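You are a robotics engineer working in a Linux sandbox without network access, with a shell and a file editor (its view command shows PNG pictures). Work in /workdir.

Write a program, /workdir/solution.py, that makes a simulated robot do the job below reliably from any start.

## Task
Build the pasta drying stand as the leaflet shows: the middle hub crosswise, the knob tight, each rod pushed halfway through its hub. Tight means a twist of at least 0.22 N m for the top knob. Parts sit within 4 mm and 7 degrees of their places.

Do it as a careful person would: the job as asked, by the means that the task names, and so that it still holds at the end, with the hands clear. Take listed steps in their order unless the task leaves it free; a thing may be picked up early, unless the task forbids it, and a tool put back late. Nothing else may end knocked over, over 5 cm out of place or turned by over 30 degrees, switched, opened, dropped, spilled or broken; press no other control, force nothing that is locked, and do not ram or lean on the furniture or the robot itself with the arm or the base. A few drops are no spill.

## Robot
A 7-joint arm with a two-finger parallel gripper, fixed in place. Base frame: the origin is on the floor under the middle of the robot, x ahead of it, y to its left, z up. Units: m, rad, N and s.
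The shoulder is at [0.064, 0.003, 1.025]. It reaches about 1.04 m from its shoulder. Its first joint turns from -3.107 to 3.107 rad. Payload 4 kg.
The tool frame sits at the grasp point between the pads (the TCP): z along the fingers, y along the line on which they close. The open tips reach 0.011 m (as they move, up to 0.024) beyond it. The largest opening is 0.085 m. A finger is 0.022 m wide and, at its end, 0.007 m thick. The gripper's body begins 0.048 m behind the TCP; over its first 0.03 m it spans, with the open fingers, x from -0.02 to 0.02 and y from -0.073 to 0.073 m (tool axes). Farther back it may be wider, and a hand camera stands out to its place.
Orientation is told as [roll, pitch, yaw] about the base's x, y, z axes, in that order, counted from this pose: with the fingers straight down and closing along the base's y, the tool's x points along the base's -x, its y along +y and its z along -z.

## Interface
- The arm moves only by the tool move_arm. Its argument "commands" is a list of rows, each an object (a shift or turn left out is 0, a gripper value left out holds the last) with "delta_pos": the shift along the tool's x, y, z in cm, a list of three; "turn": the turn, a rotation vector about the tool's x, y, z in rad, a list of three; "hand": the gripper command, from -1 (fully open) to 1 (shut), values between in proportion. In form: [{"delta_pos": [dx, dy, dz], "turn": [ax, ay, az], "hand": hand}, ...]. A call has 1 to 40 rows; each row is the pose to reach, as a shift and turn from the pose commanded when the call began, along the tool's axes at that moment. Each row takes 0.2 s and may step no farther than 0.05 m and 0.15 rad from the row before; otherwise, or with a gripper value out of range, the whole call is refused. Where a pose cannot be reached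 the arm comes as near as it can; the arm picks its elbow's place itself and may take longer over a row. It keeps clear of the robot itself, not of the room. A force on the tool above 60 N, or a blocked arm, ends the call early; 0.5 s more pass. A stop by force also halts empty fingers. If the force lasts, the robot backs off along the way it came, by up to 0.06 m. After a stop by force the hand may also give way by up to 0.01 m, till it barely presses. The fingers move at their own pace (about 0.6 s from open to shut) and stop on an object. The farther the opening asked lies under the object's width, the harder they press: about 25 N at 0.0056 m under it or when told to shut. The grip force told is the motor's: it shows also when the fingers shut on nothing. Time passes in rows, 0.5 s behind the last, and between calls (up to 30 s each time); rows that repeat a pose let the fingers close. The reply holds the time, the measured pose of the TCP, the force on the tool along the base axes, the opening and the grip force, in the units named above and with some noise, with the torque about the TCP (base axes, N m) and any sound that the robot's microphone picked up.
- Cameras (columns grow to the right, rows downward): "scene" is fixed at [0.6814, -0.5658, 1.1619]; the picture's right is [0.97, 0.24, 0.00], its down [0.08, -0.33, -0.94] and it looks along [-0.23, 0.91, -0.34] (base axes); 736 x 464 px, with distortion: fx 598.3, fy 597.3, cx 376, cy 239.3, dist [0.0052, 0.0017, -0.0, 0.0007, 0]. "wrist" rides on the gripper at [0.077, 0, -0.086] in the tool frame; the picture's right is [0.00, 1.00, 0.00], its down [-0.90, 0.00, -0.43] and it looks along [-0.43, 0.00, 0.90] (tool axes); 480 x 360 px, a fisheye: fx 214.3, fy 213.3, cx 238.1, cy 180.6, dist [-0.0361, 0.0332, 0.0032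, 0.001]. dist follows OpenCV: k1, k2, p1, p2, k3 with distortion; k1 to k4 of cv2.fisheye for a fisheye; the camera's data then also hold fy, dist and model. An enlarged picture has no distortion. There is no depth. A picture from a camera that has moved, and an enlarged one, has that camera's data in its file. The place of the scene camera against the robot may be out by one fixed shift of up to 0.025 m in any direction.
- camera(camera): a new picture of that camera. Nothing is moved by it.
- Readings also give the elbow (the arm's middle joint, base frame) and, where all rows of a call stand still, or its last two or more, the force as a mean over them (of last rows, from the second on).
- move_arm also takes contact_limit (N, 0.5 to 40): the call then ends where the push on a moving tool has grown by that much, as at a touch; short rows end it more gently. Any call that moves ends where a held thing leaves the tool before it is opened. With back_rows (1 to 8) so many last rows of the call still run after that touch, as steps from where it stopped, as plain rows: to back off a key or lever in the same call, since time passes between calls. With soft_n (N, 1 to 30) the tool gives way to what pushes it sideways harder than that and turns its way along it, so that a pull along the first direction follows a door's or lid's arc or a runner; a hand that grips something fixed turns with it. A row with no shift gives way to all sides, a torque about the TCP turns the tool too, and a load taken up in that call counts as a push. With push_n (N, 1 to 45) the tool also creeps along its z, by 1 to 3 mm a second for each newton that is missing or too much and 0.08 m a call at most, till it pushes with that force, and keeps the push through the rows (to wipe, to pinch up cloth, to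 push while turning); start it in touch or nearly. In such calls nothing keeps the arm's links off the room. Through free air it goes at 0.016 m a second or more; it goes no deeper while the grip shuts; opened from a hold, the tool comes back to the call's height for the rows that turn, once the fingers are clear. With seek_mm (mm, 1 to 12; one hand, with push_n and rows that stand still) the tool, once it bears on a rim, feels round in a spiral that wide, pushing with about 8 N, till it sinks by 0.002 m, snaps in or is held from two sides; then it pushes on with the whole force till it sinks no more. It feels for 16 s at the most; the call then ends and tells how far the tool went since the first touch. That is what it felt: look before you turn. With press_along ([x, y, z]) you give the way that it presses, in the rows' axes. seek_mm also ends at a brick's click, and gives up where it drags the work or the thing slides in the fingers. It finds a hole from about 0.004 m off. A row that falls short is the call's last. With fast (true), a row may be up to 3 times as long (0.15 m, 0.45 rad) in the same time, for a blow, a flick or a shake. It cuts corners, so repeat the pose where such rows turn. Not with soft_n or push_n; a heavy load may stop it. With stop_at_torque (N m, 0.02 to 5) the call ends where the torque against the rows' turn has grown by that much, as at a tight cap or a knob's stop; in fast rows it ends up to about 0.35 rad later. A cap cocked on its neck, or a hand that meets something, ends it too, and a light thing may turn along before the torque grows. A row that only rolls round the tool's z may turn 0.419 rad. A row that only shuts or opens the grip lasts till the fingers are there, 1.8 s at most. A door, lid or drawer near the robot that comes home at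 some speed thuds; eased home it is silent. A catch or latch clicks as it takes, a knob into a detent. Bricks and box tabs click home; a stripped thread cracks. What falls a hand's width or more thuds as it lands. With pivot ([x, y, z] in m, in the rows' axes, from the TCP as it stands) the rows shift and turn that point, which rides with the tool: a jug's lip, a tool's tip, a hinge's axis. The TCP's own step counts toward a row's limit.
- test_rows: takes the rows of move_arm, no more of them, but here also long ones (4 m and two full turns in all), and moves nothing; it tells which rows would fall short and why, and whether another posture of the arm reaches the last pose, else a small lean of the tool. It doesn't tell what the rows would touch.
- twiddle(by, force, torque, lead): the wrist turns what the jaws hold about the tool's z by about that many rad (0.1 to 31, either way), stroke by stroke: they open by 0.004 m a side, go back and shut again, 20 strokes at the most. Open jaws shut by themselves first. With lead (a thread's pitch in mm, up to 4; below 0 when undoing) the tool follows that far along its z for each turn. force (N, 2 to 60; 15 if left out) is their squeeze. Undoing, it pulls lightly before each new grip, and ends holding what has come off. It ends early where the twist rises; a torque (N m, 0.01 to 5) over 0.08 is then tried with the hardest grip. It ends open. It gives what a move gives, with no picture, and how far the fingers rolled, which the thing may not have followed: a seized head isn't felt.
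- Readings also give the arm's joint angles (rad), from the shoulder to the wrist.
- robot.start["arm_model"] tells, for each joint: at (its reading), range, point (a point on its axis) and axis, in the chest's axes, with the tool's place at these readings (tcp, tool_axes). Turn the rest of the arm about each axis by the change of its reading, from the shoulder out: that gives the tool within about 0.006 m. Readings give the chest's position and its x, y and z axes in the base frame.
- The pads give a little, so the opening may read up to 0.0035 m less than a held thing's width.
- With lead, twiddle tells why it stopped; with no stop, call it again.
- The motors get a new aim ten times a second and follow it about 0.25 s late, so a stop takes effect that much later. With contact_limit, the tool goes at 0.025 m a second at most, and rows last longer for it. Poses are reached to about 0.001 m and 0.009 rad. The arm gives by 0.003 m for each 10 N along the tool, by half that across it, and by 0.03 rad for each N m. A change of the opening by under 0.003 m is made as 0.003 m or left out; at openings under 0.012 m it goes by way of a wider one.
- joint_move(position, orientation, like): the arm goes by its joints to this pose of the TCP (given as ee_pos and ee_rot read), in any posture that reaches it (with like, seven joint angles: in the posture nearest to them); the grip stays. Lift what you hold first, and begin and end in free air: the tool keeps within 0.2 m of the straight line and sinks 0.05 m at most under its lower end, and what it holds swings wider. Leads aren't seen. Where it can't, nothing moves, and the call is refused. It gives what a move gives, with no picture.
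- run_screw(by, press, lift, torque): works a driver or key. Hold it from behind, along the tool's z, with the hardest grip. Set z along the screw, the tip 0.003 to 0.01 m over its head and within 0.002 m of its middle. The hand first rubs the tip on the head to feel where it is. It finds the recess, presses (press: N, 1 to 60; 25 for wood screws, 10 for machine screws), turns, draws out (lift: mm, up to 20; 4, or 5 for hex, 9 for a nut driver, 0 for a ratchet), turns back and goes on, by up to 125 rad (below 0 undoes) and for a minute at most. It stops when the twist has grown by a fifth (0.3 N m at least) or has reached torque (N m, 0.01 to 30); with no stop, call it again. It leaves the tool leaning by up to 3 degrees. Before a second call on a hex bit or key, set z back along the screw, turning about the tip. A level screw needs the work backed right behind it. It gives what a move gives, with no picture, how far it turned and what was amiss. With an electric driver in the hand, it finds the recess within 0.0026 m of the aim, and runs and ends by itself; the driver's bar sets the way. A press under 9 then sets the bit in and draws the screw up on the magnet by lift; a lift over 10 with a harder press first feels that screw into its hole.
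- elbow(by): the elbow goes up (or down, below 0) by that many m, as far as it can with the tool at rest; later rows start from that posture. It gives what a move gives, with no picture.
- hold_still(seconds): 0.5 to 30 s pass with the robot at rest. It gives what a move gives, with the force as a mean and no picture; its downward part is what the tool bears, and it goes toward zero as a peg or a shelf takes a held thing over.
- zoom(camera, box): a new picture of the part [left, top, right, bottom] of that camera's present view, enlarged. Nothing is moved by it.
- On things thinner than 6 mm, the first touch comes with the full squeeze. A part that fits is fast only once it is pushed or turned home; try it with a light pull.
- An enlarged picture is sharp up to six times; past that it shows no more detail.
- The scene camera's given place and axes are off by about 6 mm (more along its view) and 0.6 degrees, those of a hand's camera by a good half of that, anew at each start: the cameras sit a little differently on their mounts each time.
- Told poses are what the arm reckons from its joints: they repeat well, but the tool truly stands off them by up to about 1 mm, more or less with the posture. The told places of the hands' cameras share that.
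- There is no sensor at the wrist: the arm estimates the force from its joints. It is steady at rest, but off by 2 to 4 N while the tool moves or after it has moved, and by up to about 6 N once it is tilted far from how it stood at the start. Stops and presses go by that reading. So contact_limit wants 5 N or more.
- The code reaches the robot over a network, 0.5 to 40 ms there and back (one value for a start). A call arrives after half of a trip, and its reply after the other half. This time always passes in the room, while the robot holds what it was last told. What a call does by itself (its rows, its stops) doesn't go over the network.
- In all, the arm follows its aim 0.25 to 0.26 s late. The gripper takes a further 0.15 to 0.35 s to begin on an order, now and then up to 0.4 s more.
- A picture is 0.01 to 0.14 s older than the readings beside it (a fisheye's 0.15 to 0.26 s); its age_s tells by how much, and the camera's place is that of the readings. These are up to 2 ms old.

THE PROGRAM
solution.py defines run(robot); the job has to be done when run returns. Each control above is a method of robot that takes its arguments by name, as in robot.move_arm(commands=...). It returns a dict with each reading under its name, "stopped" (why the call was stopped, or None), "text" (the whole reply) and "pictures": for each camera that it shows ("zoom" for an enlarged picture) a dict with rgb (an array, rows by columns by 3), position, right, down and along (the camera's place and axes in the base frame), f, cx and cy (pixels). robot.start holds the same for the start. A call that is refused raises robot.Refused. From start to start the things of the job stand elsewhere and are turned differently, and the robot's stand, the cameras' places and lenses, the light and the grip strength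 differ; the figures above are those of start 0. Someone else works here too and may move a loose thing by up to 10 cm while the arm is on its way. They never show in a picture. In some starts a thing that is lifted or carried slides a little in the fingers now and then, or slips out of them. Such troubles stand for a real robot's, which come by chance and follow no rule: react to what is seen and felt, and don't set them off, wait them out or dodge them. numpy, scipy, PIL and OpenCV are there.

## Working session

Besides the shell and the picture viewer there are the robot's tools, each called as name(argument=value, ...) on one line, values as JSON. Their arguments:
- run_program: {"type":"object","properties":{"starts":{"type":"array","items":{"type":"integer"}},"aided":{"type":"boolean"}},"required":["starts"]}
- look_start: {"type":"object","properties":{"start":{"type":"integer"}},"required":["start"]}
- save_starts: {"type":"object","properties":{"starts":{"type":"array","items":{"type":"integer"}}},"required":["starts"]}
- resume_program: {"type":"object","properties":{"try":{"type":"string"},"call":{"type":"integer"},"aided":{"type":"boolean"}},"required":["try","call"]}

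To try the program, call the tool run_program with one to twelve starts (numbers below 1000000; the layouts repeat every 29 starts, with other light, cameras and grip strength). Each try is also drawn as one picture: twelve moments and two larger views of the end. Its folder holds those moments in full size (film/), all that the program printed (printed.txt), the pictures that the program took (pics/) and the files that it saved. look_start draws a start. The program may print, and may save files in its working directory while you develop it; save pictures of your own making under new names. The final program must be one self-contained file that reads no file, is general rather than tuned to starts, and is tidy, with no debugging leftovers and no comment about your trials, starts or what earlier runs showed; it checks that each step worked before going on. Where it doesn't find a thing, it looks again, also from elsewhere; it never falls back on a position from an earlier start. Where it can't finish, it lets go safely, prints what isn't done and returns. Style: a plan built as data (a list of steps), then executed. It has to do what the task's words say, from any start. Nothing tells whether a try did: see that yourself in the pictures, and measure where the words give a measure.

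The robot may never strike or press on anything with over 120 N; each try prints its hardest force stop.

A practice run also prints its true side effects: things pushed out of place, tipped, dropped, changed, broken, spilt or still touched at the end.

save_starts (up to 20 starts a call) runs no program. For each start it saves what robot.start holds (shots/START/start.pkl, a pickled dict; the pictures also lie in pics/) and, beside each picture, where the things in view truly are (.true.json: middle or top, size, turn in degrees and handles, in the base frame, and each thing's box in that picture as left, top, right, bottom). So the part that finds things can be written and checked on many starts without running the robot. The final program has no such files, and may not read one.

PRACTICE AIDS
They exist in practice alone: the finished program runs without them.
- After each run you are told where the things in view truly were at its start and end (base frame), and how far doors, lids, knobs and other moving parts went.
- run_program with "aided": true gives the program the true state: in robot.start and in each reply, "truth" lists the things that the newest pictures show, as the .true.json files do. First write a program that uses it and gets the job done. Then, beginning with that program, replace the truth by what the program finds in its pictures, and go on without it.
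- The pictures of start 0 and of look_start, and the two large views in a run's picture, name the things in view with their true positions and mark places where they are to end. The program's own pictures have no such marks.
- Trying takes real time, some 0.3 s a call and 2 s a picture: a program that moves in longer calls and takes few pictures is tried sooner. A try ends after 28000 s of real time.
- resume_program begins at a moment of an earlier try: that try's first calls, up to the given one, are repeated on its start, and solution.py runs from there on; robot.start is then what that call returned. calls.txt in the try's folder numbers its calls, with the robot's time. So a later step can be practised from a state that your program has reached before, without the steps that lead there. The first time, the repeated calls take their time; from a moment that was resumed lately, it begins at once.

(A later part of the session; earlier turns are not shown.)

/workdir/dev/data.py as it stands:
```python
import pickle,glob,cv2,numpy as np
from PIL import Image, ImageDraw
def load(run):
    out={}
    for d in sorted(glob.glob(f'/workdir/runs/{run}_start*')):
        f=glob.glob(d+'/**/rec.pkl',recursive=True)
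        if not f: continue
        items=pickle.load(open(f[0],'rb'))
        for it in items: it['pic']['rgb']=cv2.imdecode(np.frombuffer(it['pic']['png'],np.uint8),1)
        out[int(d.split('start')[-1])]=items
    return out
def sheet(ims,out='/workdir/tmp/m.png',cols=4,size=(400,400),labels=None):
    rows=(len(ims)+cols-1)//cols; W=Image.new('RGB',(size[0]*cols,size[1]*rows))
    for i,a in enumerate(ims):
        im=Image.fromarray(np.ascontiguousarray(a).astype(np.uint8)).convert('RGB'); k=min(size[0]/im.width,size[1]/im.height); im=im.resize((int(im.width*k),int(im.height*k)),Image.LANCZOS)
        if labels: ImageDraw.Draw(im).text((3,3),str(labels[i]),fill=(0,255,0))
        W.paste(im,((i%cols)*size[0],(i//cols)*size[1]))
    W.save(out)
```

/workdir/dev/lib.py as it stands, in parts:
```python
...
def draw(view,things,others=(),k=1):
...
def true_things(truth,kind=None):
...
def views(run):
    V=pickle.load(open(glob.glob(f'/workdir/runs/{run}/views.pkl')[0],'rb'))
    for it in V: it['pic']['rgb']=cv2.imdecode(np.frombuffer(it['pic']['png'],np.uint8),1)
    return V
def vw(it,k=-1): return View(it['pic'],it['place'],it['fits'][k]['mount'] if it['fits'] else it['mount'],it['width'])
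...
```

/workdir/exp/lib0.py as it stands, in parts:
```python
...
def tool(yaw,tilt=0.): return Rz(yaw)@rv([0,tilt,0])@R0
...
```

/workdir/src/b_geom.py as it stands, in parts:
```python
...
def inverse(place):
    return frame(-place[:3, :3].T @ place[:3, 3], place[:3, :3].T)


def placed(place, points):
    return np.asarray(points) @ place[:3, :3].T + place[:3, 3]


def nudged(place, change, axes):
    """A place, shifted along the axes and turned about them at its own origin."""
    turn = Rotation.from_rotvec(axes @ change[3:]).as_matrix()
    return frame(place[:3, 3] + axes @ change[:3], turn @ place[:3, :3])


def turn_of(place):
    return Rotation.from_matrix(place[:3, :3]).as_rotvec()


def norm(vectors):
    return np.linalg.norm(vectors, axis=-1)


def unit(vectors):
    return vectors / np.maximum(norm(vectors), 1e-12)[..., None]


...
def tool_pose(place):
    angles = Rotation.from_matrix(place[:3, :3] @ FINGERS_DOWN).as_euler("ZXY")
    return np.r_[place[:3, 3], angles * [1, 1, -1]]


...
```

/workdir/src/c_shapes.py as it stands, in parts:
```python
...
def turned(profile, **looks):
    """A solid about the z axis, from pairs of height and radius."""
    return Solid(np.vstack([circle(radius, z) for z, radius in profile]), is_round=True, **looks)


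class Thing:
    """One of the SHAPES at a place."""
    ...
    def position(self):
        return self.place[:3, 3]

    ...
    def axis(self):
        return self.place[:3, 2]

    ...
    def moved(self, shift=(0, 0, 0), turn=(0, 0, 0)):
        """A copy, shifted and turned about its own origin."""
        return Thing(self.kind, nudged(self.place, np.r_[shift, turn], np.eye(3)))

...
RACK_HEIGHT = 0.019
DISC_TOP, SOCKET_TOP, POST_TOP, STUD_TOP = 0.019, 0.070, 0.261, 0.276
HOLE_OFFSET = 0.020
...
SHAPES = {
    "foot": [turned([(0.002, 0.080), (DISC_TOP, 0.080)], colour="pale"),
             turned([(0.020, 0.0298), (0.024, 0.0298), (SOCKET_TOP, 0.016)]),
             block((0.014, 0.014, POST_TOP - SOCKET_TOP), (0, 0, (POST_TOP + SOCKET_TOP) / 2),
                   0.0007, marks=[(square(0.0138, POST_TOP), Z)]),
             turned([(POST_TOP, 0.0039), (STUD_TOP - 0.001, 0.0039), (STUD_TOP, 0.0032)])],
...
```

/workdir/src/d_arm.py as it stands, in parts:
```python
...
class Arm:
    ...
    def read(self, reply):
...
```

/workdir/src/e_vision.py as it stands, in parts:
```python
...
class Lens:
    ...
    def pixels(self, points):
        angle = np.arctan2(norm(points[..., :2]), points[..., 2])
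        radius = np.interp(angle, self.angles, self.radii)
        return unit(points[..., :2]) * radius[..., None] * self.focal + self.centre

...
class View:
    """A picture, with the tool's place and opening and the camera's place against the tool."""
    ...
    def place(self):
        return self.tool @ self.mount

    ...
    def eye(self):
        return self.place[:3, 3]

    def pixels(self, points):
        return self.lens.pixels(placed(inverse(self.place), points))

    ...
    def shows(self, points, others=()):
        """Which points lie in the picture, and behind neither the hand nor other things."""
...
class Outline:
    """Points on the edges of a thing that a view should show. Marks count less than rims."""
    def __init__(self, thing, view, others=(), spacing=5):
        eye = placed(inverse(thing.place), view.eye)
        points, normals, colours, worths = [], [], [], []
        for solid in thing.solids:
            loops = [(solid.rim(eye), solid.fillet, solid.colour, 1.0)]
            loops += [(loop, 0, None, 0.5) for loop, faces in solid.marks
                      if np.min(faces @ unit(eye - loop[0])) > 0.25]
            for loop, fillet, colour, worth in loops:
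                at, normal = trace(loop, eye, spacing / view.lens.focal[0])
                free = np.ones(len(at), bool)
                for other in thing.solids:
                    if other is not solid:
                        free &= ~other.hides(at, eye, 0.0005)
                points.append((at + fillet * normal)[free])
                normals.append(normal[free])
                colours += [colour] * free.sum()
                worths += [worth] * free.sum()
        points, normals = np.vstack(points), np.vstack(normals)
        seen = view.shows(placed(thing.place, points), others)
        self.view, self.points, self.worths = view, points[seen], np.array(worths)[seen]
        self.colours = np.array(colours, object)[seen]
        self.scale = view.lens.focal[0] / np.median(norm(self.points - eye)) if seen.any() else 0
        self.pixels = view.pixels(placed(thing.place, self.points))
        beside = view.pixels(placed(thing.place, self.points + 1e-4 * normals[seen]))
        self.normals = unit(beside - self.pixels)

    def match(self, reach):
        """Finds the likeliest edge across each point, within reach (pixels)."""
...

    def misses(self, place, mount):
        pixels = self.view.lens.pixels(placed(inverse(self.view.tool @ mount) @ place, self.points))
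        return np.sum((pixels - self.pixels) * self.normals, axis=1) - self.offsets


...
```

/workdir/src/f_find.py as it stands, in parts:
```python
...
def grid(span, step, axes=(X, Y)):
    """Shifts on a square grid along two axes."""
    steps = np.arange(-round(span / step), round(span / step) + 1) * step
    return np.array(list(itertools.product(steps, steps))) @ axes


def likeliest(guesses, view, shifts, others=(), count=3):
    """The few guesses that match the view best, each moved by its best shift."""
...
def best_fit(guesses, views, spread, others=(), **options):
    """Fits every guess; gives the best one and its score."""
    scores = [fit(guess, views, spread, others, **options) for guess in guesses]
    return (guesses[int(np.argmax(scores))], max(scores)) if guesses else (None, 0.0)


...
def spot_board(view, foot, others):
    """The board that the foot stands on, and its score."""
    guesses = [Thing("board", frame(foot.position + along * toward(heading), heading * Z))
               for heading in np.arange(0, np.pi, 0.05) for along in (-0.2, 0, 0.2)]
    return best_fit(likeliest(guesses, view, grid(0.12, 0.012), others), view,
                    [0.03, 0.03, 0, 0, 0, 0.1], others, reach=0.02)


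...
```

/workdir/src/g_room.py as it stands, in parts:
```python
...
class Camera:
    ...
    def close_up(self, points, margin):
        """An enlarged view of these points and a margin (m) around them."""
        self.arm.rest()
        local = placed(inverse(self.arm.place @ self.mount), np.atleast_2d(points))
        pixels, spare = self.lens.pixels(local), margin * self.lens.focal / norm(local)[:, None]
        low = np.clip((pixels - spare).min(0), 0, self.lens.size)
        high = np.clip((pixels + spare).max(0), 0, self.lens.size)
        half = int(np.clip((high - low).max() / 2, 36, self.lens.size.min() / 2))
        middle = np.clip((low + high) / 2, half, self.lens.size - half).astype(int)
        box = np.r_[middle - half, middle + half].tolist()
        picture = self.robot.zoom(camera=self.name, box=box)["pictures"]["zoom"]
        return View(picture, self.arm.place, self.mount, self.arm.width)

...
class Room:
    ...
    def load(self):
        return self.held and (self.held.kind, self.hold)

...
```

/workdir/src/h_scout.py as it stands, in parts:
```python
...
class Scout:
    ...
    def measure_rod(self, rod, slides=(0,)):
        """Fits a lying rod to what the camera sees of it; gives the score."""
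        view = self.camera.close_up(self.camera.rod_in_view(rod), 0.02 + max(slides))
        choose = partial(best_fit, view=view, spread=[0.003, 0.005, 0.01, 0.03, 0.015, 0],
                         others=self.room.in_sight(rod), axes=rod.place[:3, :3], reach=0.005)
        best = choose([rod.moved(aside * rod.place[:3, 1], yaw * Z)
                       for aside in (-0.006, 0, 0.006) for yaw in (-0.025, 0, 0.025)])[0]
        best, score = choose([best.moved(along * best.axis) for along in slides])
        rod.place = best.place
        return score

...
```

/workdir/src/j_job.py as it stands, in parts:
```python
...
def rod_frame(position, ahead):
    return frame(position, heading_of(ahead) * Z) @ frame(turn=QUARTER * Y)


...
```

View /workdir/tmp/m.png

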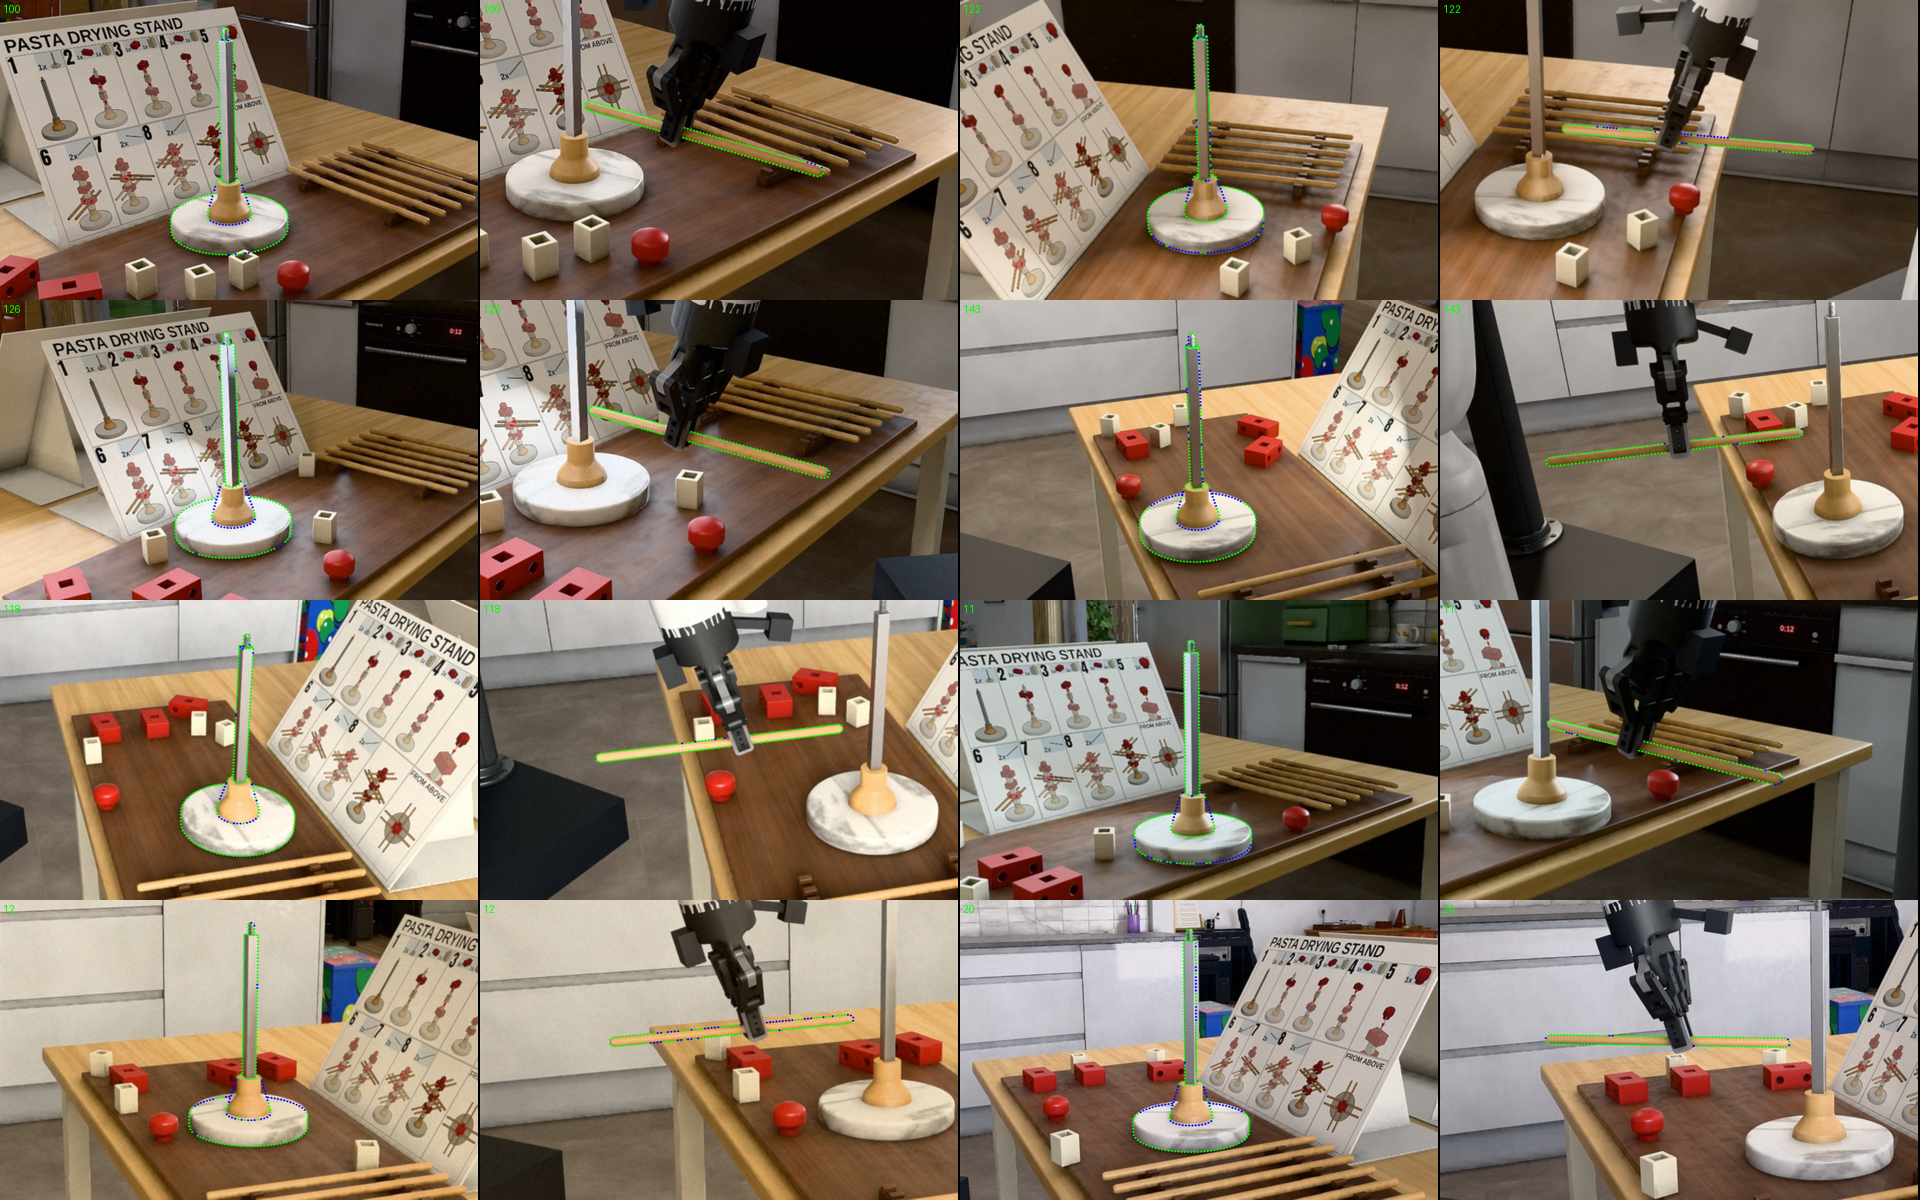

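```bash
cd /workdir && cat > tmp/s4.py <<'E'
exec(open('dev/lib.py').read())
for n in (100,122,126,143,118,11,12,20):
    V=views(f'024_start{n}'); S=[i for i,v in enumerate(V) if v['name']=='scene']; place=pickle.load(open(f'tmp/scene{n}.pkl','rb'))
    o=[]
    for i in S[3::2]:
        it=V[i]; r=it['rod']; sight=unit(r[:3,3]-place[:3,3]); nrm=unit(np.cross(r[:3,2],sight)); tool=it['place']
        # sensitivity of the side view to in-plane (tool x-z) height errors
        up=unit(np.cross(tool[:3,1],r[:3,2])); o.append('%.2f(roll %d)'%(abs(nrm@up),np.degrees(tool_pose(tool)[4])))
    print(n,o)
E
python3 tmp/s4.py
```

```text
100 ['0.90(roll 0)', '0.73(roll 19)', '0.96(roll 0)']
122 ['0.91(roll 0)', '0.56(roll 0)', '0.96(roll 0)']
126 ['0.90(roll 0)', '0.92(roll 0)', '0.97(roll 0)']
143 ['1.00(roll -19)', '0.48(roll 0)', '0.96(roll 0)']
118 ['0.88(roll 0)', '0.60(roll 0)', '0.93(roll 0)']
11 ['0.95(roll 0)', '0.98(roll 0)', '0.99(roll 0)']
12 ['0.96(roll 0)', '0.89(roll 0)', '0.98(roll 0)']
20 ['0.98(roll 0)', '0.75(roll 0)', '1.00(roll 0)']
```

```bash
cd /workdir && python3 - <<'E'
def sub(f,a,b):
    s=open(f).read(); assert s.count(a)==1,(f,a,s.count(a))
    open(f,'w').write(s.replace(a,b))
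s=open('src/e_vision.py').read()
a=s.index('    def misses(self, place, mount)')
s=s[:a]+'''    def misses(self, mount):
        """How far (pixels) the points lie from their edges, with the thing where it is now."""
        points = placed(inverse(self.view.tool @ mount) @ self.thing.place, self.points)
        return np.sum((self.view.lens.pixels(points) - self.pixels) * self.normals, 1) - self.offsets


def fit(thing, views, spread, others=(), axes=np.eye(3), reach=0.004, mount_spread=np.zeros(6),
        landmarks=()):
    """Moves a thing till its outline lies on the edges in a view or more; tells how much does.

    spread tells how far it may shift along the axes and turn about them. With mount_spread,
    the camera's place is adjusted too, by the thing and by the landmarks.
    """
    spread = np.r_[spread, mount_spread]
    free = np.flatnonzero(spread)
    first, change = thing.place, np.zeros(12)
    mounts = {view: view.mount for view in np.atleast_1d(views)}

    def misses(change):
        thing.place = nudged(first, change[:6], axes)
        for view, mount in mounts.items():
            view.mount = nudged(mount, change[6:], np.eye(3))
        return np.concatenate([outline.misses() for outline in outlines])

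    for narrowing in (1, 0.7, 0.5, 0.3, 0.15, 0.08, 0, 0):
        outlines = [Outline(each, view, others) for each in (thing, *landmarks) for view in mounts]
        outlines = [outline for outline in outlines if len(outline.points) > 10]
        if not outlines:
            return 0.0
        windows = []
        for outline in outlines:
            least = max(2, 0.0005 * outline.scale)
            window = np.clip(narrowing * reach * outline.scale, least, 40)
            windows.append(np.full(len(outline.match(window).points), window))
        trust = np.concatenate([outline.weights for outline in outlines])
        miss = misses(change)
        slopes = np.transpose([(misses(change + 1e-3 * spread * np.eye(12)[i]) - miss) / 1e-3
                               for i in free])
        step, tolerance = np.zeros(len(free)), np.concatenate(windows) / 2
        for _ in range(6):
            weights = trust / (1 + ((miss + slopes @ step) / tolerance) ** 2) ** 2 / (10 * tolerance ** 2)
            step = np.linalg.solve(slopes.T * weights @ slopes + np.eye(len(free)),
                                   -slopes.T * weights @ miss - change[free] / spread[free])
        change[free] += step * spread[free]
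        miss = misses(change)
    agreement = trust * np.exp(-0.5 * (miss / (1.5 * tolerance)) ** 2)
    return float(agreement.sum() / max(sum(outline.worths.sum() for outline in outlines), 40))
'''
s=s.replace('''    def misses(self, mount):''','''    def misses(self):''').replace('inverse(self.view.tool @ mount) @ self.thing.place','inverse(self.view.place) @ self.thing.place')
open('src/e_vision.py','w').write(s)
sub('src/e_vision.py','''        seen = view.shows(placed(thing.place, points), others)
        self.view, self.points, self.worths = view, points[seen], np.array(worths)[seen]
''','''        seen = view.shows(placed(thing.place, points), [each for each in others if each is not thing])
        self.thing, self.view = thing, view
        self.points, self.worths = points[seen], np.array(worths)[seen]
''')
E
cat > tmp/s3.py <<'E'
exec(open('dev/lib.py').read())
ims=[];lab=[]
def relview(it,place): return View(it['pic'],it['place'],inverse(it['place'])@place,it['width'])
def rod_err(rod,truth):
    t=min([t for t in truth if 'rod' in t['name']],key=lambda t:norm(t['centre']-rod.position))
    lo,hi=t['foot_top_z']; lo+=.005; hi-=.005; tip,tail=[rod.position[2]+s*0.14*rod.axis[2] for s in(1,-1)]
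    e=min([(tip-lo,tail-hi),(tip-hi,tail-lo)],key=norm); return np.array(e)*1000
R={}
for n in (100,122,126,143,118,11,12,20):
  V=views(f'024_start{n}'); S=[i for i,v in enumerate(V) if v['name']=='scene']
  foot=Thing('foot',V[S[2]]['foot']); it=V[S[1]]
  known=[f for v in V[:S[0]] for f in v['fits']][-1]['others']; known=[Thing(k,p) for k,p in known if k not in('foot','leaflet')]
  for k in known:
      if k.kind=='rod': k.place=rod_frame(np.r_[k.position[:2],foot.position[2]+RACK_HEIGHT],k.axis)
  for mode in (0,1):
    place=it['place']@it['mount']; p0=place.copy(); view=relview(it,place)
    g=likeliest([foot],view,grid(0.048,0.003,view.place[:3,:2].T))
    place[:3,3]+=foot.position-g[0].position; view=relview(it,place)
    sc=fit(foot,view,np.zeros(6),known,mount_spread=[0.015]*3+[0.01]*3,reach=0.006)
    sc=fit(foot,view,np.zeros(6),known+[foot],mount_spread=[0.015]*3+[0.01]*3,reach=0.003,landmarks=known if mode else ())
    place=view.place; d=inverse(p0)@place; out=[]
    if mode: ims.append(draw(view,[foot]+known,[foot]+known));lab.append(str(n)); pickle.dump(place,open(f'tmp/scene{n}.pkl','wb'))
    for i in S[3::2]:
        side=relview(V[i],place); top=vw(V[i-1]); rod=Thing('rod',V[i]['rod'].copy())
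        s=fit(rod,[top,side],[0.003,0.0005,0.003,0.005,0.08,0.005],[foot],V[i]['place'][:3,:3])
        out.append(rod_err(rod,V[i]['truth']))
    R.setdefault(mode,[]).extend(out); print(n,mode,'%.2f'%sc,np.round(d[:3,3]*1000,1),np.degrees(turn_of(d)),*np.round(out,1))
for m in R: print(m,np.mean(R[m],0),np.std(R[m],0))
sheet(ims,cols=3,size=(640,400),labels=lab)
E
python3 tmp/s3.py
```

```text
100 0 0.86 [13.5  4.8  8.9] [-0.41  0.04 -0.14] [0.1 1.2] [-2.2  1.4] [-1.1  0.7]
100 1 0.87 [11.6  9.9  7.3] [-0.11  0.15 -0.01] [-0.  -0.5] [-2.3  0.6] [-1.  -0.6]
122 0 0.77 [-8.7 10.4  9.6] [-0.21  0.03 -0.13] [0.4 0.7] [-0.7 -2.7] [-0.2  1.2]
122 1 0.83 [-10.8  11.2  13.6] [-0.12  0.12 -0.01] [0.9 0.6] [-0.8 -1.2] [-0.1  0.5]
126 0 0.83 [ 7.6 -0.2  5.2] [-0.48  0.03 -0.12] [1.1 0.3] [-1.2 -1. ] [-0.4  1.7]
126 1 0.83 [9.9 5.1 0.6] [-0.16 -0.1  -0.04] [-0.5 -0.4] [ 0.  -0.9] [-0.1  0.7]
143 0 0.78 [ 2.2 -0.3 15.8] [-0.29 -0.03  0.05] [ 1.2 -1.4] [-0.4 -2.4] [-0.  -1.1]
143 1 0.87 [-1.2 -4.2 11.6] [-0.57  0.21  0.17] [ 1.1 -0.6] [-0.  -1.3] [0.7 0.2]
118 0 0.89 [ 5.2  4.5 -4.1] [-0.21 -0.13  0.16] [-0.6 -0.3] [-1.  -5.9] [0.2 0.6]
118 1 0.90 [-2.6 14.6 -6. ] [0.41 0.33 0.3 ] [-0.6 -0.4] [-0.8 -0.1] [-0.  -0.1]
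11 0 0.81 [11.1 -0.1 -0.6] [ 0.18 -0.05  0.74] [-1.4 -0.8] [-1.1 -0.2] [-0.4  0.4]
11 1 0.81 [14.9  4.2  6.2] [ 0.47 -0.29  0.75] [-0.9  7.7] [-1.6 -1.5] [3.  5.6]
12 0 0.76 [-12.9  20.3  -5. ] [-0.05  0.04 -0.38] [-0.1 -0.7] [0.8 2.6] [-0.6 -1.6]
12 1 0.81 [-17.7   5.7  -9.6] [-0.7   0.23 -0.27] [-0.8  0.2] [ 0.2 -0.4] [-0.4  0.2]
20 0 0.75 [15.3  9.5 -4.2] [-0.17 -0.12  0.7 ] [-0.3 -0.2] [-0.8 -0.5] [-0.6 -0.5]
20 1 0.84 [16.8  7.9 -7.3] [-0.29 -0.19  0.65] [-0.5 -0.8] [-1.3 -0.2] [-0.4 -0.5]
0 [-0.39 -0.36] [0.78 1.7 ]
1 [-0.25  0.29] [1.   2.04]
```

View /workdir/tmp/m.png

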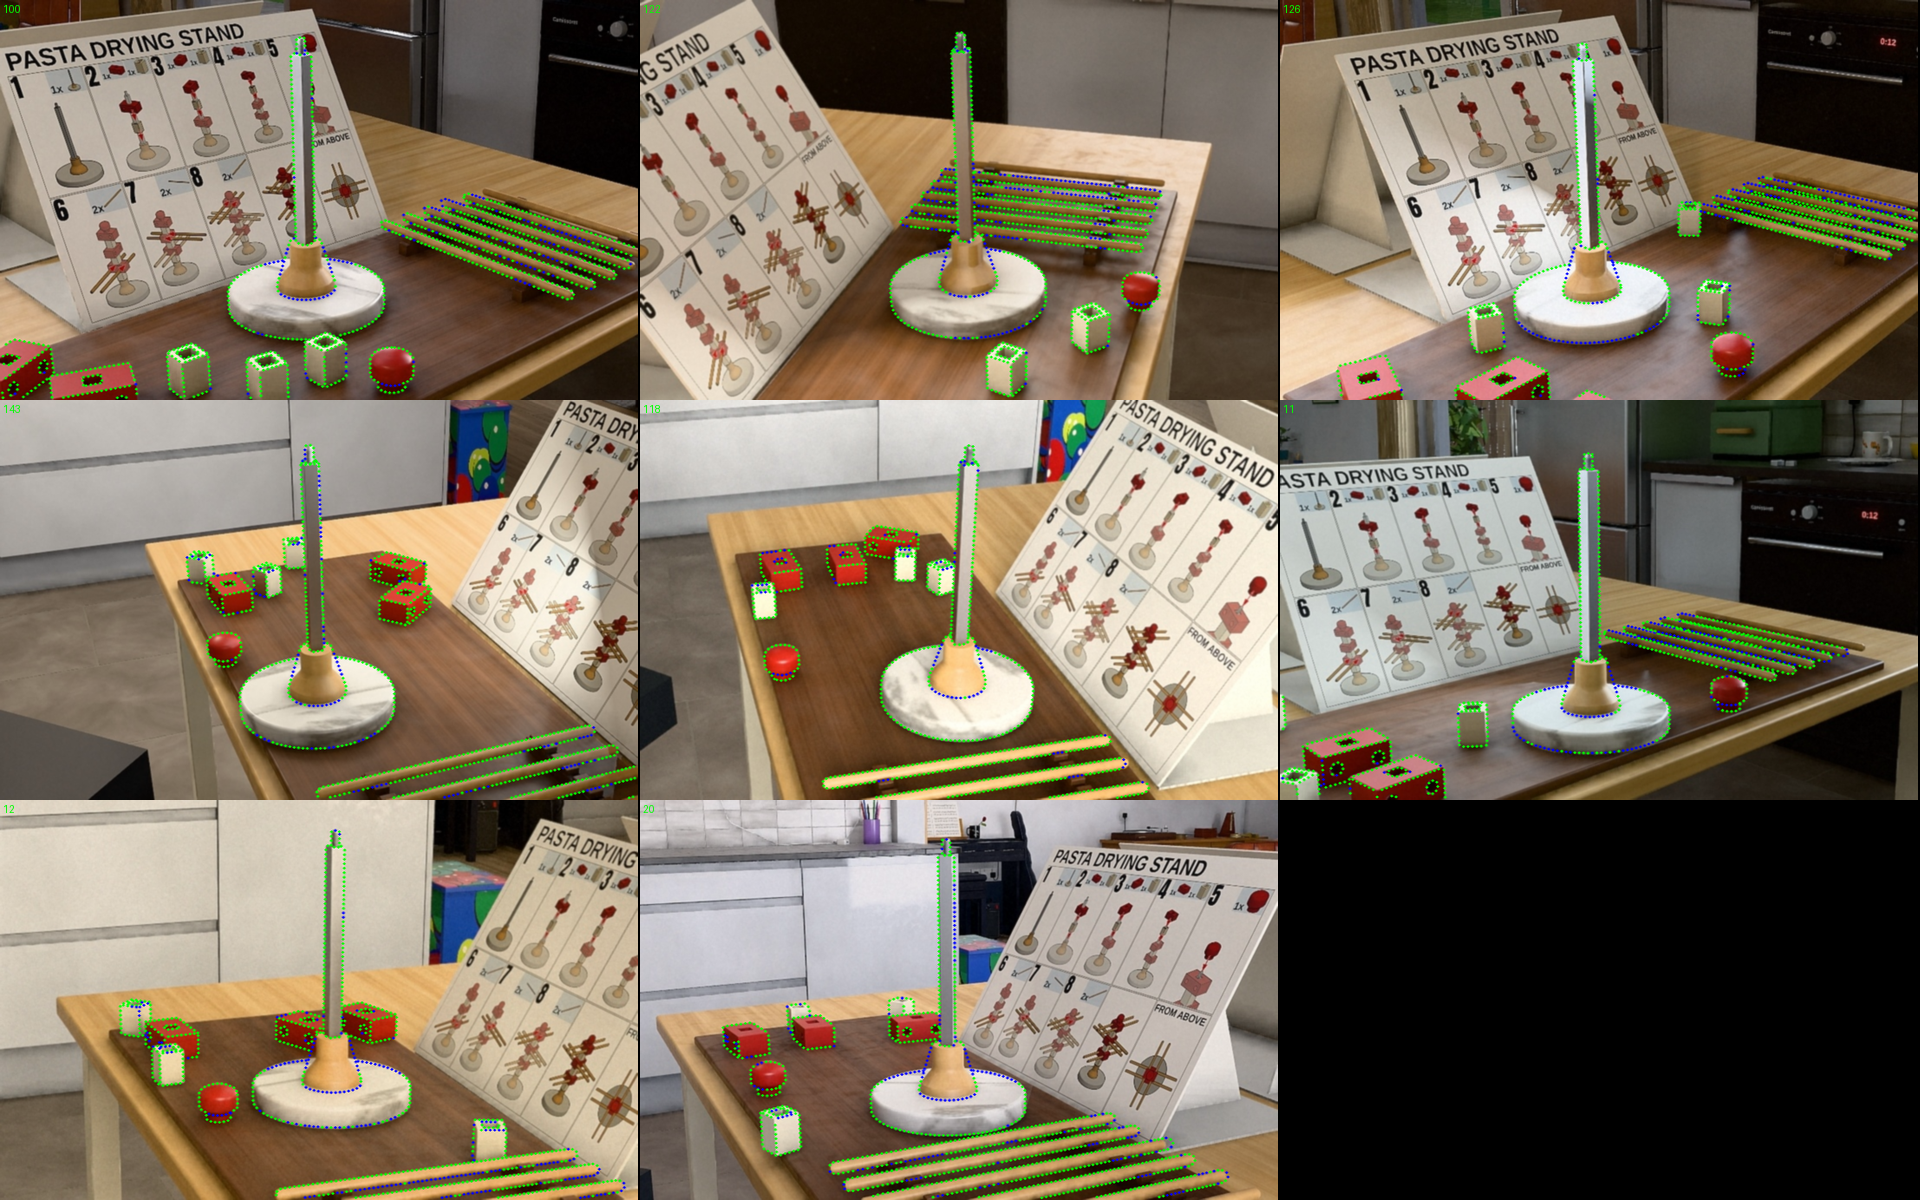

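```bash
cd /workdir && cat > tmp/s5.py <<'E'
exec(open('dev/lib.py').read())
ims=[]
for n in (20,12):
  V=views(f'024_start{n}'); S=[i for i,v in enumerate(V) if v['name']=='scene']
  foot=Thing('foot',V[S[2]]['foot']); it=V[S[1]]; place=pickle.load(open(f'tmp/scene{n}.pkl','rb'))
  view=View(it['pic'],it['place'],inverse(it['place'])@place,it['width'])
  # rectify onto the vertical plane through the axis, 8 px per mm
  side=unit(np.cross(foot.position-view.eye,Z)); r,z=np.meshgrid(np.arange(-90,90,1/8),np.arange(80,-20,-1/8))
  P=foot.position+r[...,None]*side/1000+z[...,None]*Z/1000
  im=cv2.remap(it['pic']['rgb'],view.pixels(P).astype(np.float32),None,cv2.INTER_CUBIC).copy()
  for zz in range(0,80,10): cv2.line(im,(0,(80-zz)*8),(1440,(80-zz)*8),(0,200,255),1); cv2.putText(im,str(zz),(2,(80-zz)*8-2),0,.5,(0,200,255))
  for rr in (-80,-30,-16,16,30,80): cv2.line(im,((rr+90)*8,0),((rr+90)*8,800),(0,200,255),1)
  for s in foot.solids[:2]:
    rim=placed(foot.place,s.rim(placed(inverse(foot.place),view.eye))); nrm=np.cross(side,Z); ray=rim-view.eye
    Q=view.eye+ray*(((foot.position-view.eye)@nrm)/(ray@nrm))[:,None]-foot.position
    cv2.polylines(im,[np.c_[(Q@side*1000+90)*8,(80-Q[:,2]*1000)*8].astype(np.int32)],True,(0,255,0),1)
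  ims.append(im)
cv2.imwrite('tmp/m.png',np.vstack(ims)[...,::-1])
E
python3 tmp/s5.py
```

```text
(no output)
```

View /workdir/tmp/m.png

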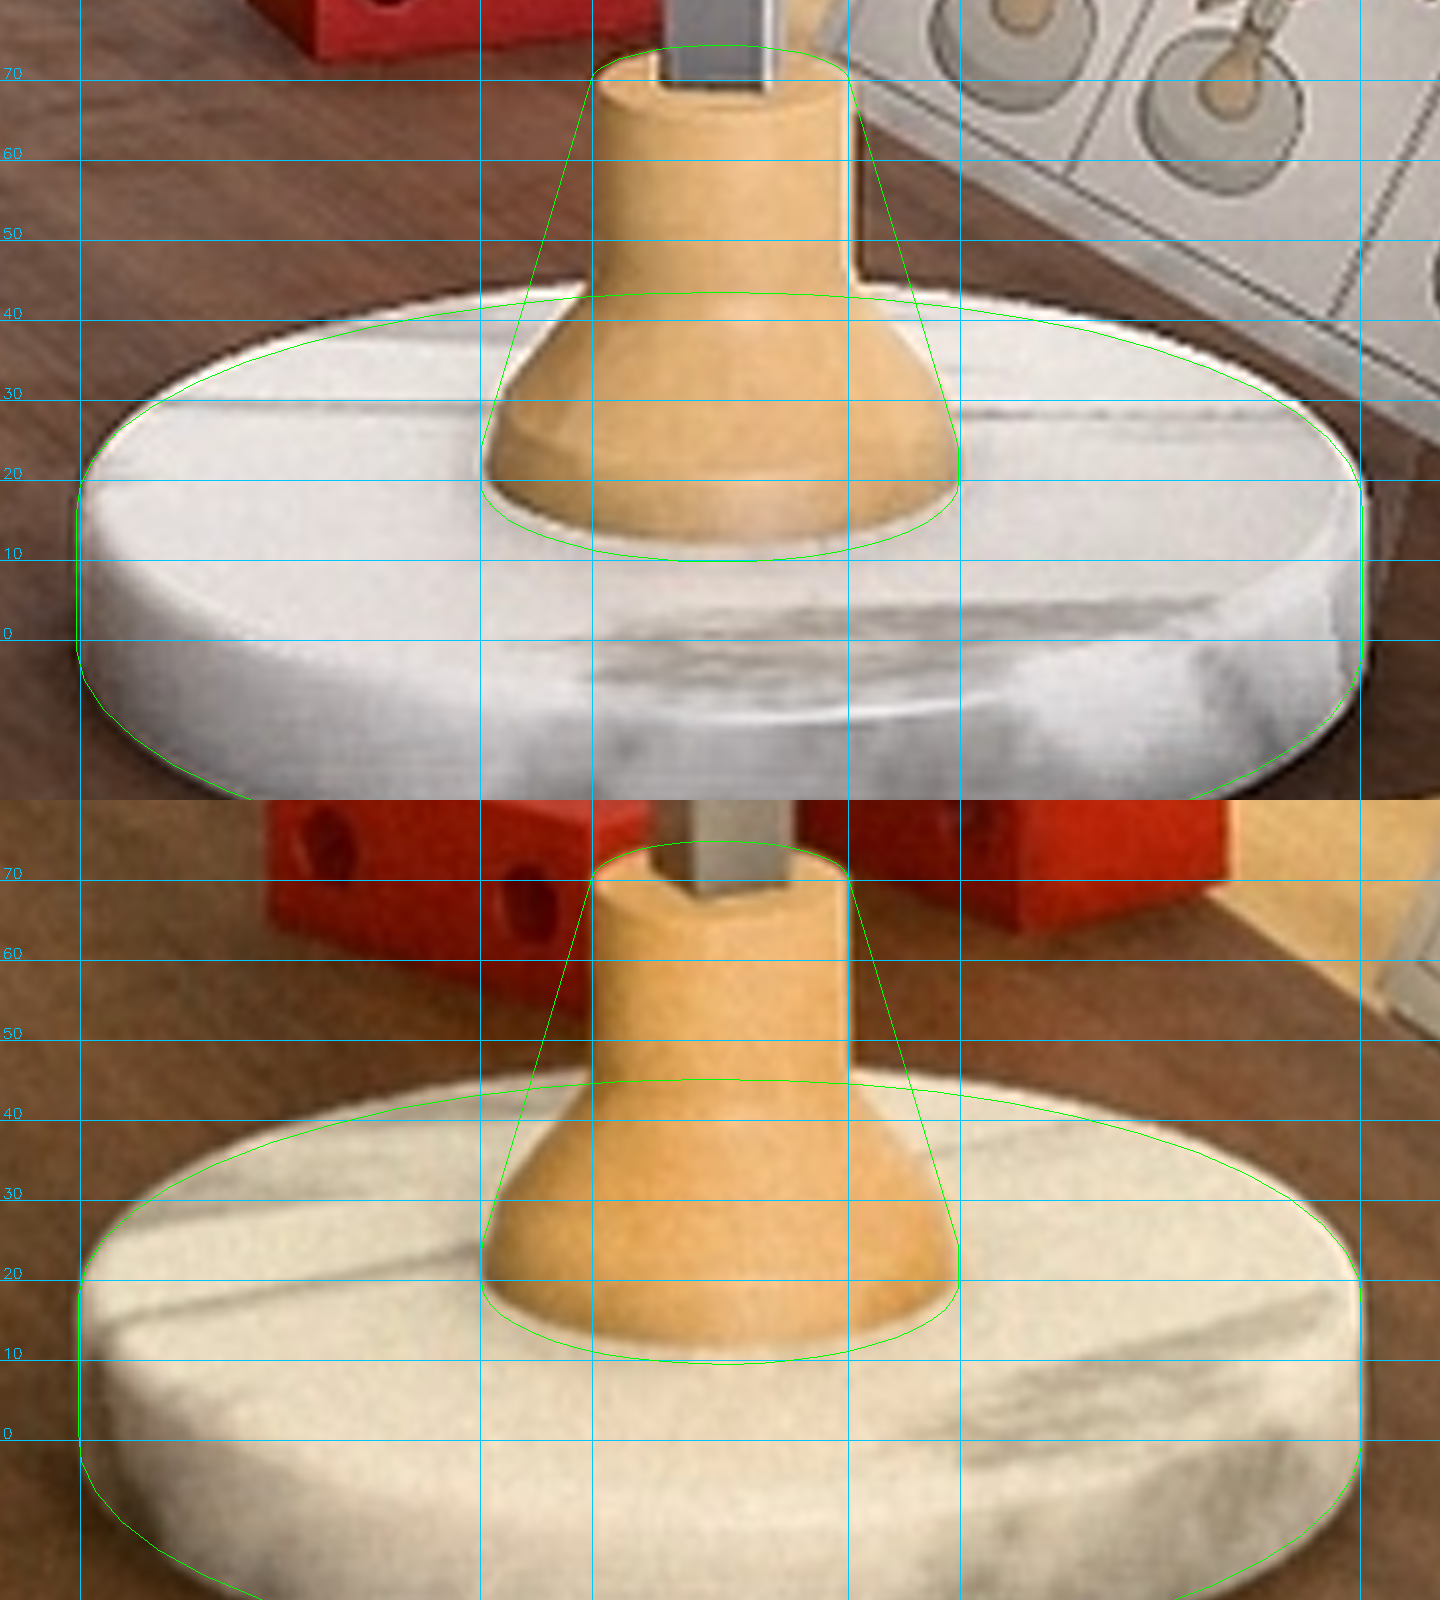

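```bash
cd /workdir && cat > tmp/s6.py <<'E'
exec(open('dev/lib.py').read())
old=SHAPES['foot']
new=[turned([(0.002, 0.080), (0.019, 0.080), (0.0212, 0.079), (0.022, 0.077)], colour="pale"),
     turned([(0.022, 0.0298), (0.029, 0.0278), (0.044, 0.016)]), turned([(0.044,0.016),(0.070,0.016)]), *old[2:]]
R={0:[],1:[]}
for run in sorted(glob.glob('runs/024_start*'))+['runs/021_start%d'%n for n in (119,121,123,124,125)]:
    V=views(run.split('/')[1]); k=[i for i,v in enumerate(V[:8]) if v['pic'].get('model')!='fisheye'][1:]
    k=[i for i in k if i<7]
    f=[f for v in V[:7] for f in v['fits'] if f['kind']=='foot']; t=true_things(V[0]['truth'],'foot')[0]
    last=max(f,key=lambda f:f['score']); o=[]
    for mode,sh in enumerate((old,new)):
        SHAPES['foot']=sh; foot=Thing('foot',last['place'].copy()); vs=[View(V[i]['pic'],V[i]['place'],V[i]['mount'].copy(),V[i]['width']) for i in k]
        for reach in (0.015,0.008,0.002): sc=fit(foot,vs,[0.01,0.01,0.01,0,0,0.1],mount_spread=[0.004]*3+[0.007]*3,reach=reach)
        e=(foot.position-t.position)*1000; R[mode].append(np.r_[e,sc]); o+=['%.2f'%sc,e,np.round((inverse(last['mount'])@vs[0].mount)[:3,3]*1000,1)]
    print(run[5:],len(k),*o)
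for m in R: print(np.mean(R[m],0),np.std(R[m],0))
E
python3 tmp/s6.py
```

```text
024_start100 5 0.94 [-0.01  0.16 -0.72] [-0.   0.  -0.1] 0.92 [ 0.01  0.17 -0.71] [ 0. -0. -0.]
024_start11 5 0.89 [ 0.63 -1.07 -0.84] [-0. -0.  0.] 0.86 [ 0.64 -1.07 -0.84] [ 0. -0.  0.]
024_start118 5 0.92 [ 0.54 -0.58 -0.31] [-0.1  0.  -0.1] 0.89 [ 0.55 -0.58 -0.29] [-0.1  0.  -0.1]
024_start12 5 0.94 [ 0.12  0.25 -0.46] [ 0.  0. -0.] 0.92 [ 0.13  0.26 -0.46] [0. 0. 0.]
024_start122 5 0.93 [-0.39  0.07 -0.01] [ 0. -0.  0.] 0.91 [-0.39  0.07  0.  ] [ 0. -0.  0.]
024_start126 5 0.94 [0.01 0.09 0.13] [-0.  0. -0.] 0.92 [0.02 0.09 0.14] [-0. -0. -0.]
024_start143 5 0.91 [-1.19  0.55  0.17] [-0.  -0.1 -0. ] 0.89 [-1.18  0.57  0.23] [-0.1 -0.1 -0. ]
024_start20 5 0.95 [-0.03 -0.22 -0.77] [-0.  0.  0.] 0.93 [-0.02 -0.21 -0.74] [-0. -0.  0.]
021_start119 5 0.92 [ 0.64 -0.49  0.4 ] [ 0.   0.  -0.1] 0.90 [ 0.66 -0.49  0.44] [ 0.  -0.  -0.1]
021_start121 5 0.93 [-0.07 -0.35 -1.94] [-0. -0. -0.] 0.91 [-0.06 -0.35 -1.94] [-0. -0. -0.]
021_start123 5 0.92 [-0.21  0.47 -0.08] [0. 0. 0.] 0.88 [-0.2   0.48 -0.05] [-0. -0. -0.]
021_start124 5 0.91 [-0.63 -0.08 -0.87] [-0. -0.  0.] 0.88 [-0.63 -0.08 -0.88] [-0. -0.  0.]
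021_start125 5 0.90 [-0.32 -0.95 -0.06] [-0.1 -0.1  0.1] 0.88 [-0.32 -0.93 -0.05] [-0.1 -0.1  0.1]
[-0.07 -0.17 -0.41  0.92] [0.49 0.49 0.6  0.02]
[-0.06 -0.16 -0.4   0.9 ] [0.5  0.49 0.61 0.02]
```

```bash
cd /workdir && cat > tmp/ed.py <<'E'
def sub(f,a,b):
    f='/workdir/'+f; s=open(f).read(); assert s.count(a)==1,(f,a,s.count(a))
    open(f,'w').write(s.replace(a,b))
def between(f,a,b,new):
    f='/workdir/'+f; s=open(f).read(); i=s.index(a); j=s.index(b,i+1) if b else len(s)
    open(f,'w').write(s[:i]+new+s[j:])
E
python3 - <<'E'
exec(open('/workdir/tmp/ed.py').read())
sub('src/c_shapes.py','STUD_TOP = 0.019,','STUD_TOP = 0.022,')
sub('src/c_shapes.py','''[turned([(0.002, 0.080), (DISC_TOP, 0.080)], colour="pale"),
             turned([(0.020, 0.0298), (0.024, 0.0298), (SOCKET_TOP, 0.016)]),
''','''[turned([(0.002, 0.080), (0.019, 0.080), (0.0212, 0.079), (DISC_TOP, 0.077)],
                    colour="pale"),
             turned([(DISC_TOP, 0.0298), (0.029, 0.0278), (0.044, 0.016)]),
             turned([(0.044, 0.016), (SOCKET_TOP, 0.016)]),
''')
sub('src/f_find.py','''    return best_fit(likeliest(guesses, view, grid(0.12, 0.012), others), view,
                    [0.03, 0.03, 0, 0, 0, 0.1], others, reach=0.02)
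''','''    choose = partial(best_fit, views=view, spread=[0.03, 0.03, 0, 0, 0, 0.1], others=others)
    board, score = choose(likeliest(guesses, view, grid(0.12, 0.012), others), reach=0.02)
    if board:
        return choose([board.moved(0.008 * step * board.place[:3, 0]) for step in range(-3, 4)])
    return board, score
''')
sub('src/g_room.py','''        half = int(np.clip((high - low).max() / 2, 36, self.lens.size.min() / 2))
        middle = np.clip((low + high) / 2, half, self.lens.size - half).astype(int)
''','''        share = np.clip(((high - low) / self.lens.size).max(), 0.2, 1)
        half = (share * self.lens.size / 2).astype(int)
        middle = np.clip((low + high) / 2, half, self.lens.size - half).astype(int)
''')
sub('src/h_scout.py','choose = partial(best_fit, view=view,','choose = partial(best_fit, views=view,')
E
cat > tmp/s7.py <<'E'
exec(open('dev/lib.py').read())
import sys
if len(sys.argv)>1: SHAPES['rod'][0].colour=sys.argv[1]
def relview(it,place): return View(it['pic'],it['place'],inverse(it['place'])@place,it['width'])
def rod_err(rod,truth):
    t=min([t for t in truth if 'rod' in t['name']],key=lambda t:norm(t['centre']-rod.position))
    lo,hi=t['foot_top_z']; lo+=.005; hi-=.005; tip,tail=[rod.position[2]+s*0.14*rod.axis[2] for s in(1,-1)]
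    e=min([(tip-lo,tail-hi),(tip-hi,tail-lo)],key=norm); return np.r_[e,(rod.position-t['centre'])@rod.axis]*1000
rng=np.random.default_rng(0); E=[]
for n in (100,122,126,143,118,11,12,20):
  V=views(f'024_start{n}'); S=[i for i,v in enumerate(V) if v['name']=='scene']
  foot=Thing('foot',V[S[2]]['foot']); place=pickle.load(open(f'tmp/scene{n}.pkl','rb')); out=[]; t0=time.time()
  for i in S[2::2]:
    side=relview(V[i],place); top=vw(V[i-1]); rod=Thing('rod',V[i]['rod'].copy()); axes=V[i]['place'][:3,:3]
    rod=rod.moved(rng.uniform(-.008,.008)*axes[:,2]+rng.uniform(-.012,.012)*rod.axis,rng.uniform(-.2,.2)*axes[:,1])
    choose=partial(best_fit,spread=[0.003,0.0005,0.003,0.005,0.03,0.005],others=[foot],axes=axes)
    best,s0=choose([rod.moved(d*axes[:,2],p*axes[:,1]) for d in (-0.007,0,0.007) for p in np.arange(-6,7)*0.05],side)
    best,s=choose([best.moved(a*best.axis) for a in np.arange(-4,5)*0.005],[top,side])
    e=rod_err(best,V[i]['truth']); E.append(e); out.append('%.2f/%.2f %s'%(s0,s,np.round(e,1)))
  print(n,*out,'%.0fs'%(time.time()-t0))
print(np.mean(E,0),np.std(E,0))
E
python3 tmp/s3.py | tail -2; python3 tmp/s7.py; python3 tmp/s7.py wood
```

```text
0 [-0.39 -0.41] [0.77 1.2 ]
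1 [-0.11  0.04] [1.08 1.36]
100 0.83/0.91 [-0.2 -1.6  0.1] 0.83/0.89 [-2.4  0.4  2.4] 0.93/0.95 [-1.1 -1.2  0.9] 4s
122 0.88/0.92 [-0.2  1.3  0.9] 0.73/0.85 [-1.  -1.4  3.7] 0.87/0.93 [ 0.4  0.6 -0.4] 4s
126 0.85/0.89 [ 1.1 -0.5  1.8] 0.86/0.90 [0.7 0.  0.6] 0.98/0.96 [ 1.1  0.4 -1. ] 4s
143 0.89/0.92 [-0.7  1.6 -1.2] 0.94/0.94 [1.5 0.4 0.4] 0.94/0.91 [ 1.1  1.7 -0.4] 4s
118 0.80/0.87 [-0.2 -0.2  0.4] 0.94/0.93 [-0.4 -0.1  1.2] 0.92/0.95 [ 0.2 -0.5  0.7] 4s
11 0.88/0.93 [-0.9 -0.8 -0.9] 0.83/0.85 [-0.9 -1.3  1.5] 0.92/0.93 [-1.9 -1.3  0.1] 4s
12 0.91/0.97 [0.1 0.  0.8] 0.81/0.89 [-0.4  0.1  1. ] 0.93/0.97 [ 0.4 -0.  -0.5] 4s
20 0.95/0.98 [-0.4 -0.4  0.3] 0.79/0.89 [-0.8  0.4  3.3] 0.95/0.96 [0.5 0.2 1.7] 4s
[-0.17 -0.09  0.73] [0.94 0.87 1.23]
100 0.84/0.90 [-0.3 -1.3  0.1] 0.83/0.89 [-2.3  0.4  0.3] 0.93/0.95 [-1.1 -1.2  0.6] 4s
122 0.84/0.89 [ 0.1  1.2 -1.3] 0.74/0.85 [-1.3 -0.8  2.5] 0.87/0.93 [ 0.4  0.6 -0.3] 4s
126 0.86/0.88 [ 1.2 -0.5  0.9] 0.86/0.89 [0.7 0.  0.6] 0.98/0.96 [ 1.1  0.4 -1.2] 4s
143 0.89/0.92 [-0.7  1.6 -1.3] 0.95/0.93 [1.5 0.6 0.4] 0.94/0.92 [ 1.1  1.7 -0.4] 4s
118 0.80/0.87 [-0.2 -0.2  0.4] 0.94/0.92 [-0.4 -0.1  1.1] 0.92/0.95 [ 0.2 -0.5  0.7] 4s
11 0.88/0.93 [-0.9 -0.8 -0.7] 0.59/0.71 [ 2.6 -0.8 16.8] 0.91/0.93 [-1.9 -1.3  0.1] 4s
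12 0.92/0.95 [ 0.1 -0.  -0.9] 0.81/0.90 [-0.4  0.1  0.6] 0.93/0.97 [ 0.4 -0.  -0.4] 4s
20 0.90/0.93 [-0.4 -0.4  0.3] 0.77/0.89 [-0.9  0.7  0.5] 0.94/0.96 [ 0.6  0.2 -0.3] 4s
[-0.04 -0.01  0.79] [1.09 0.8  3.45]
```

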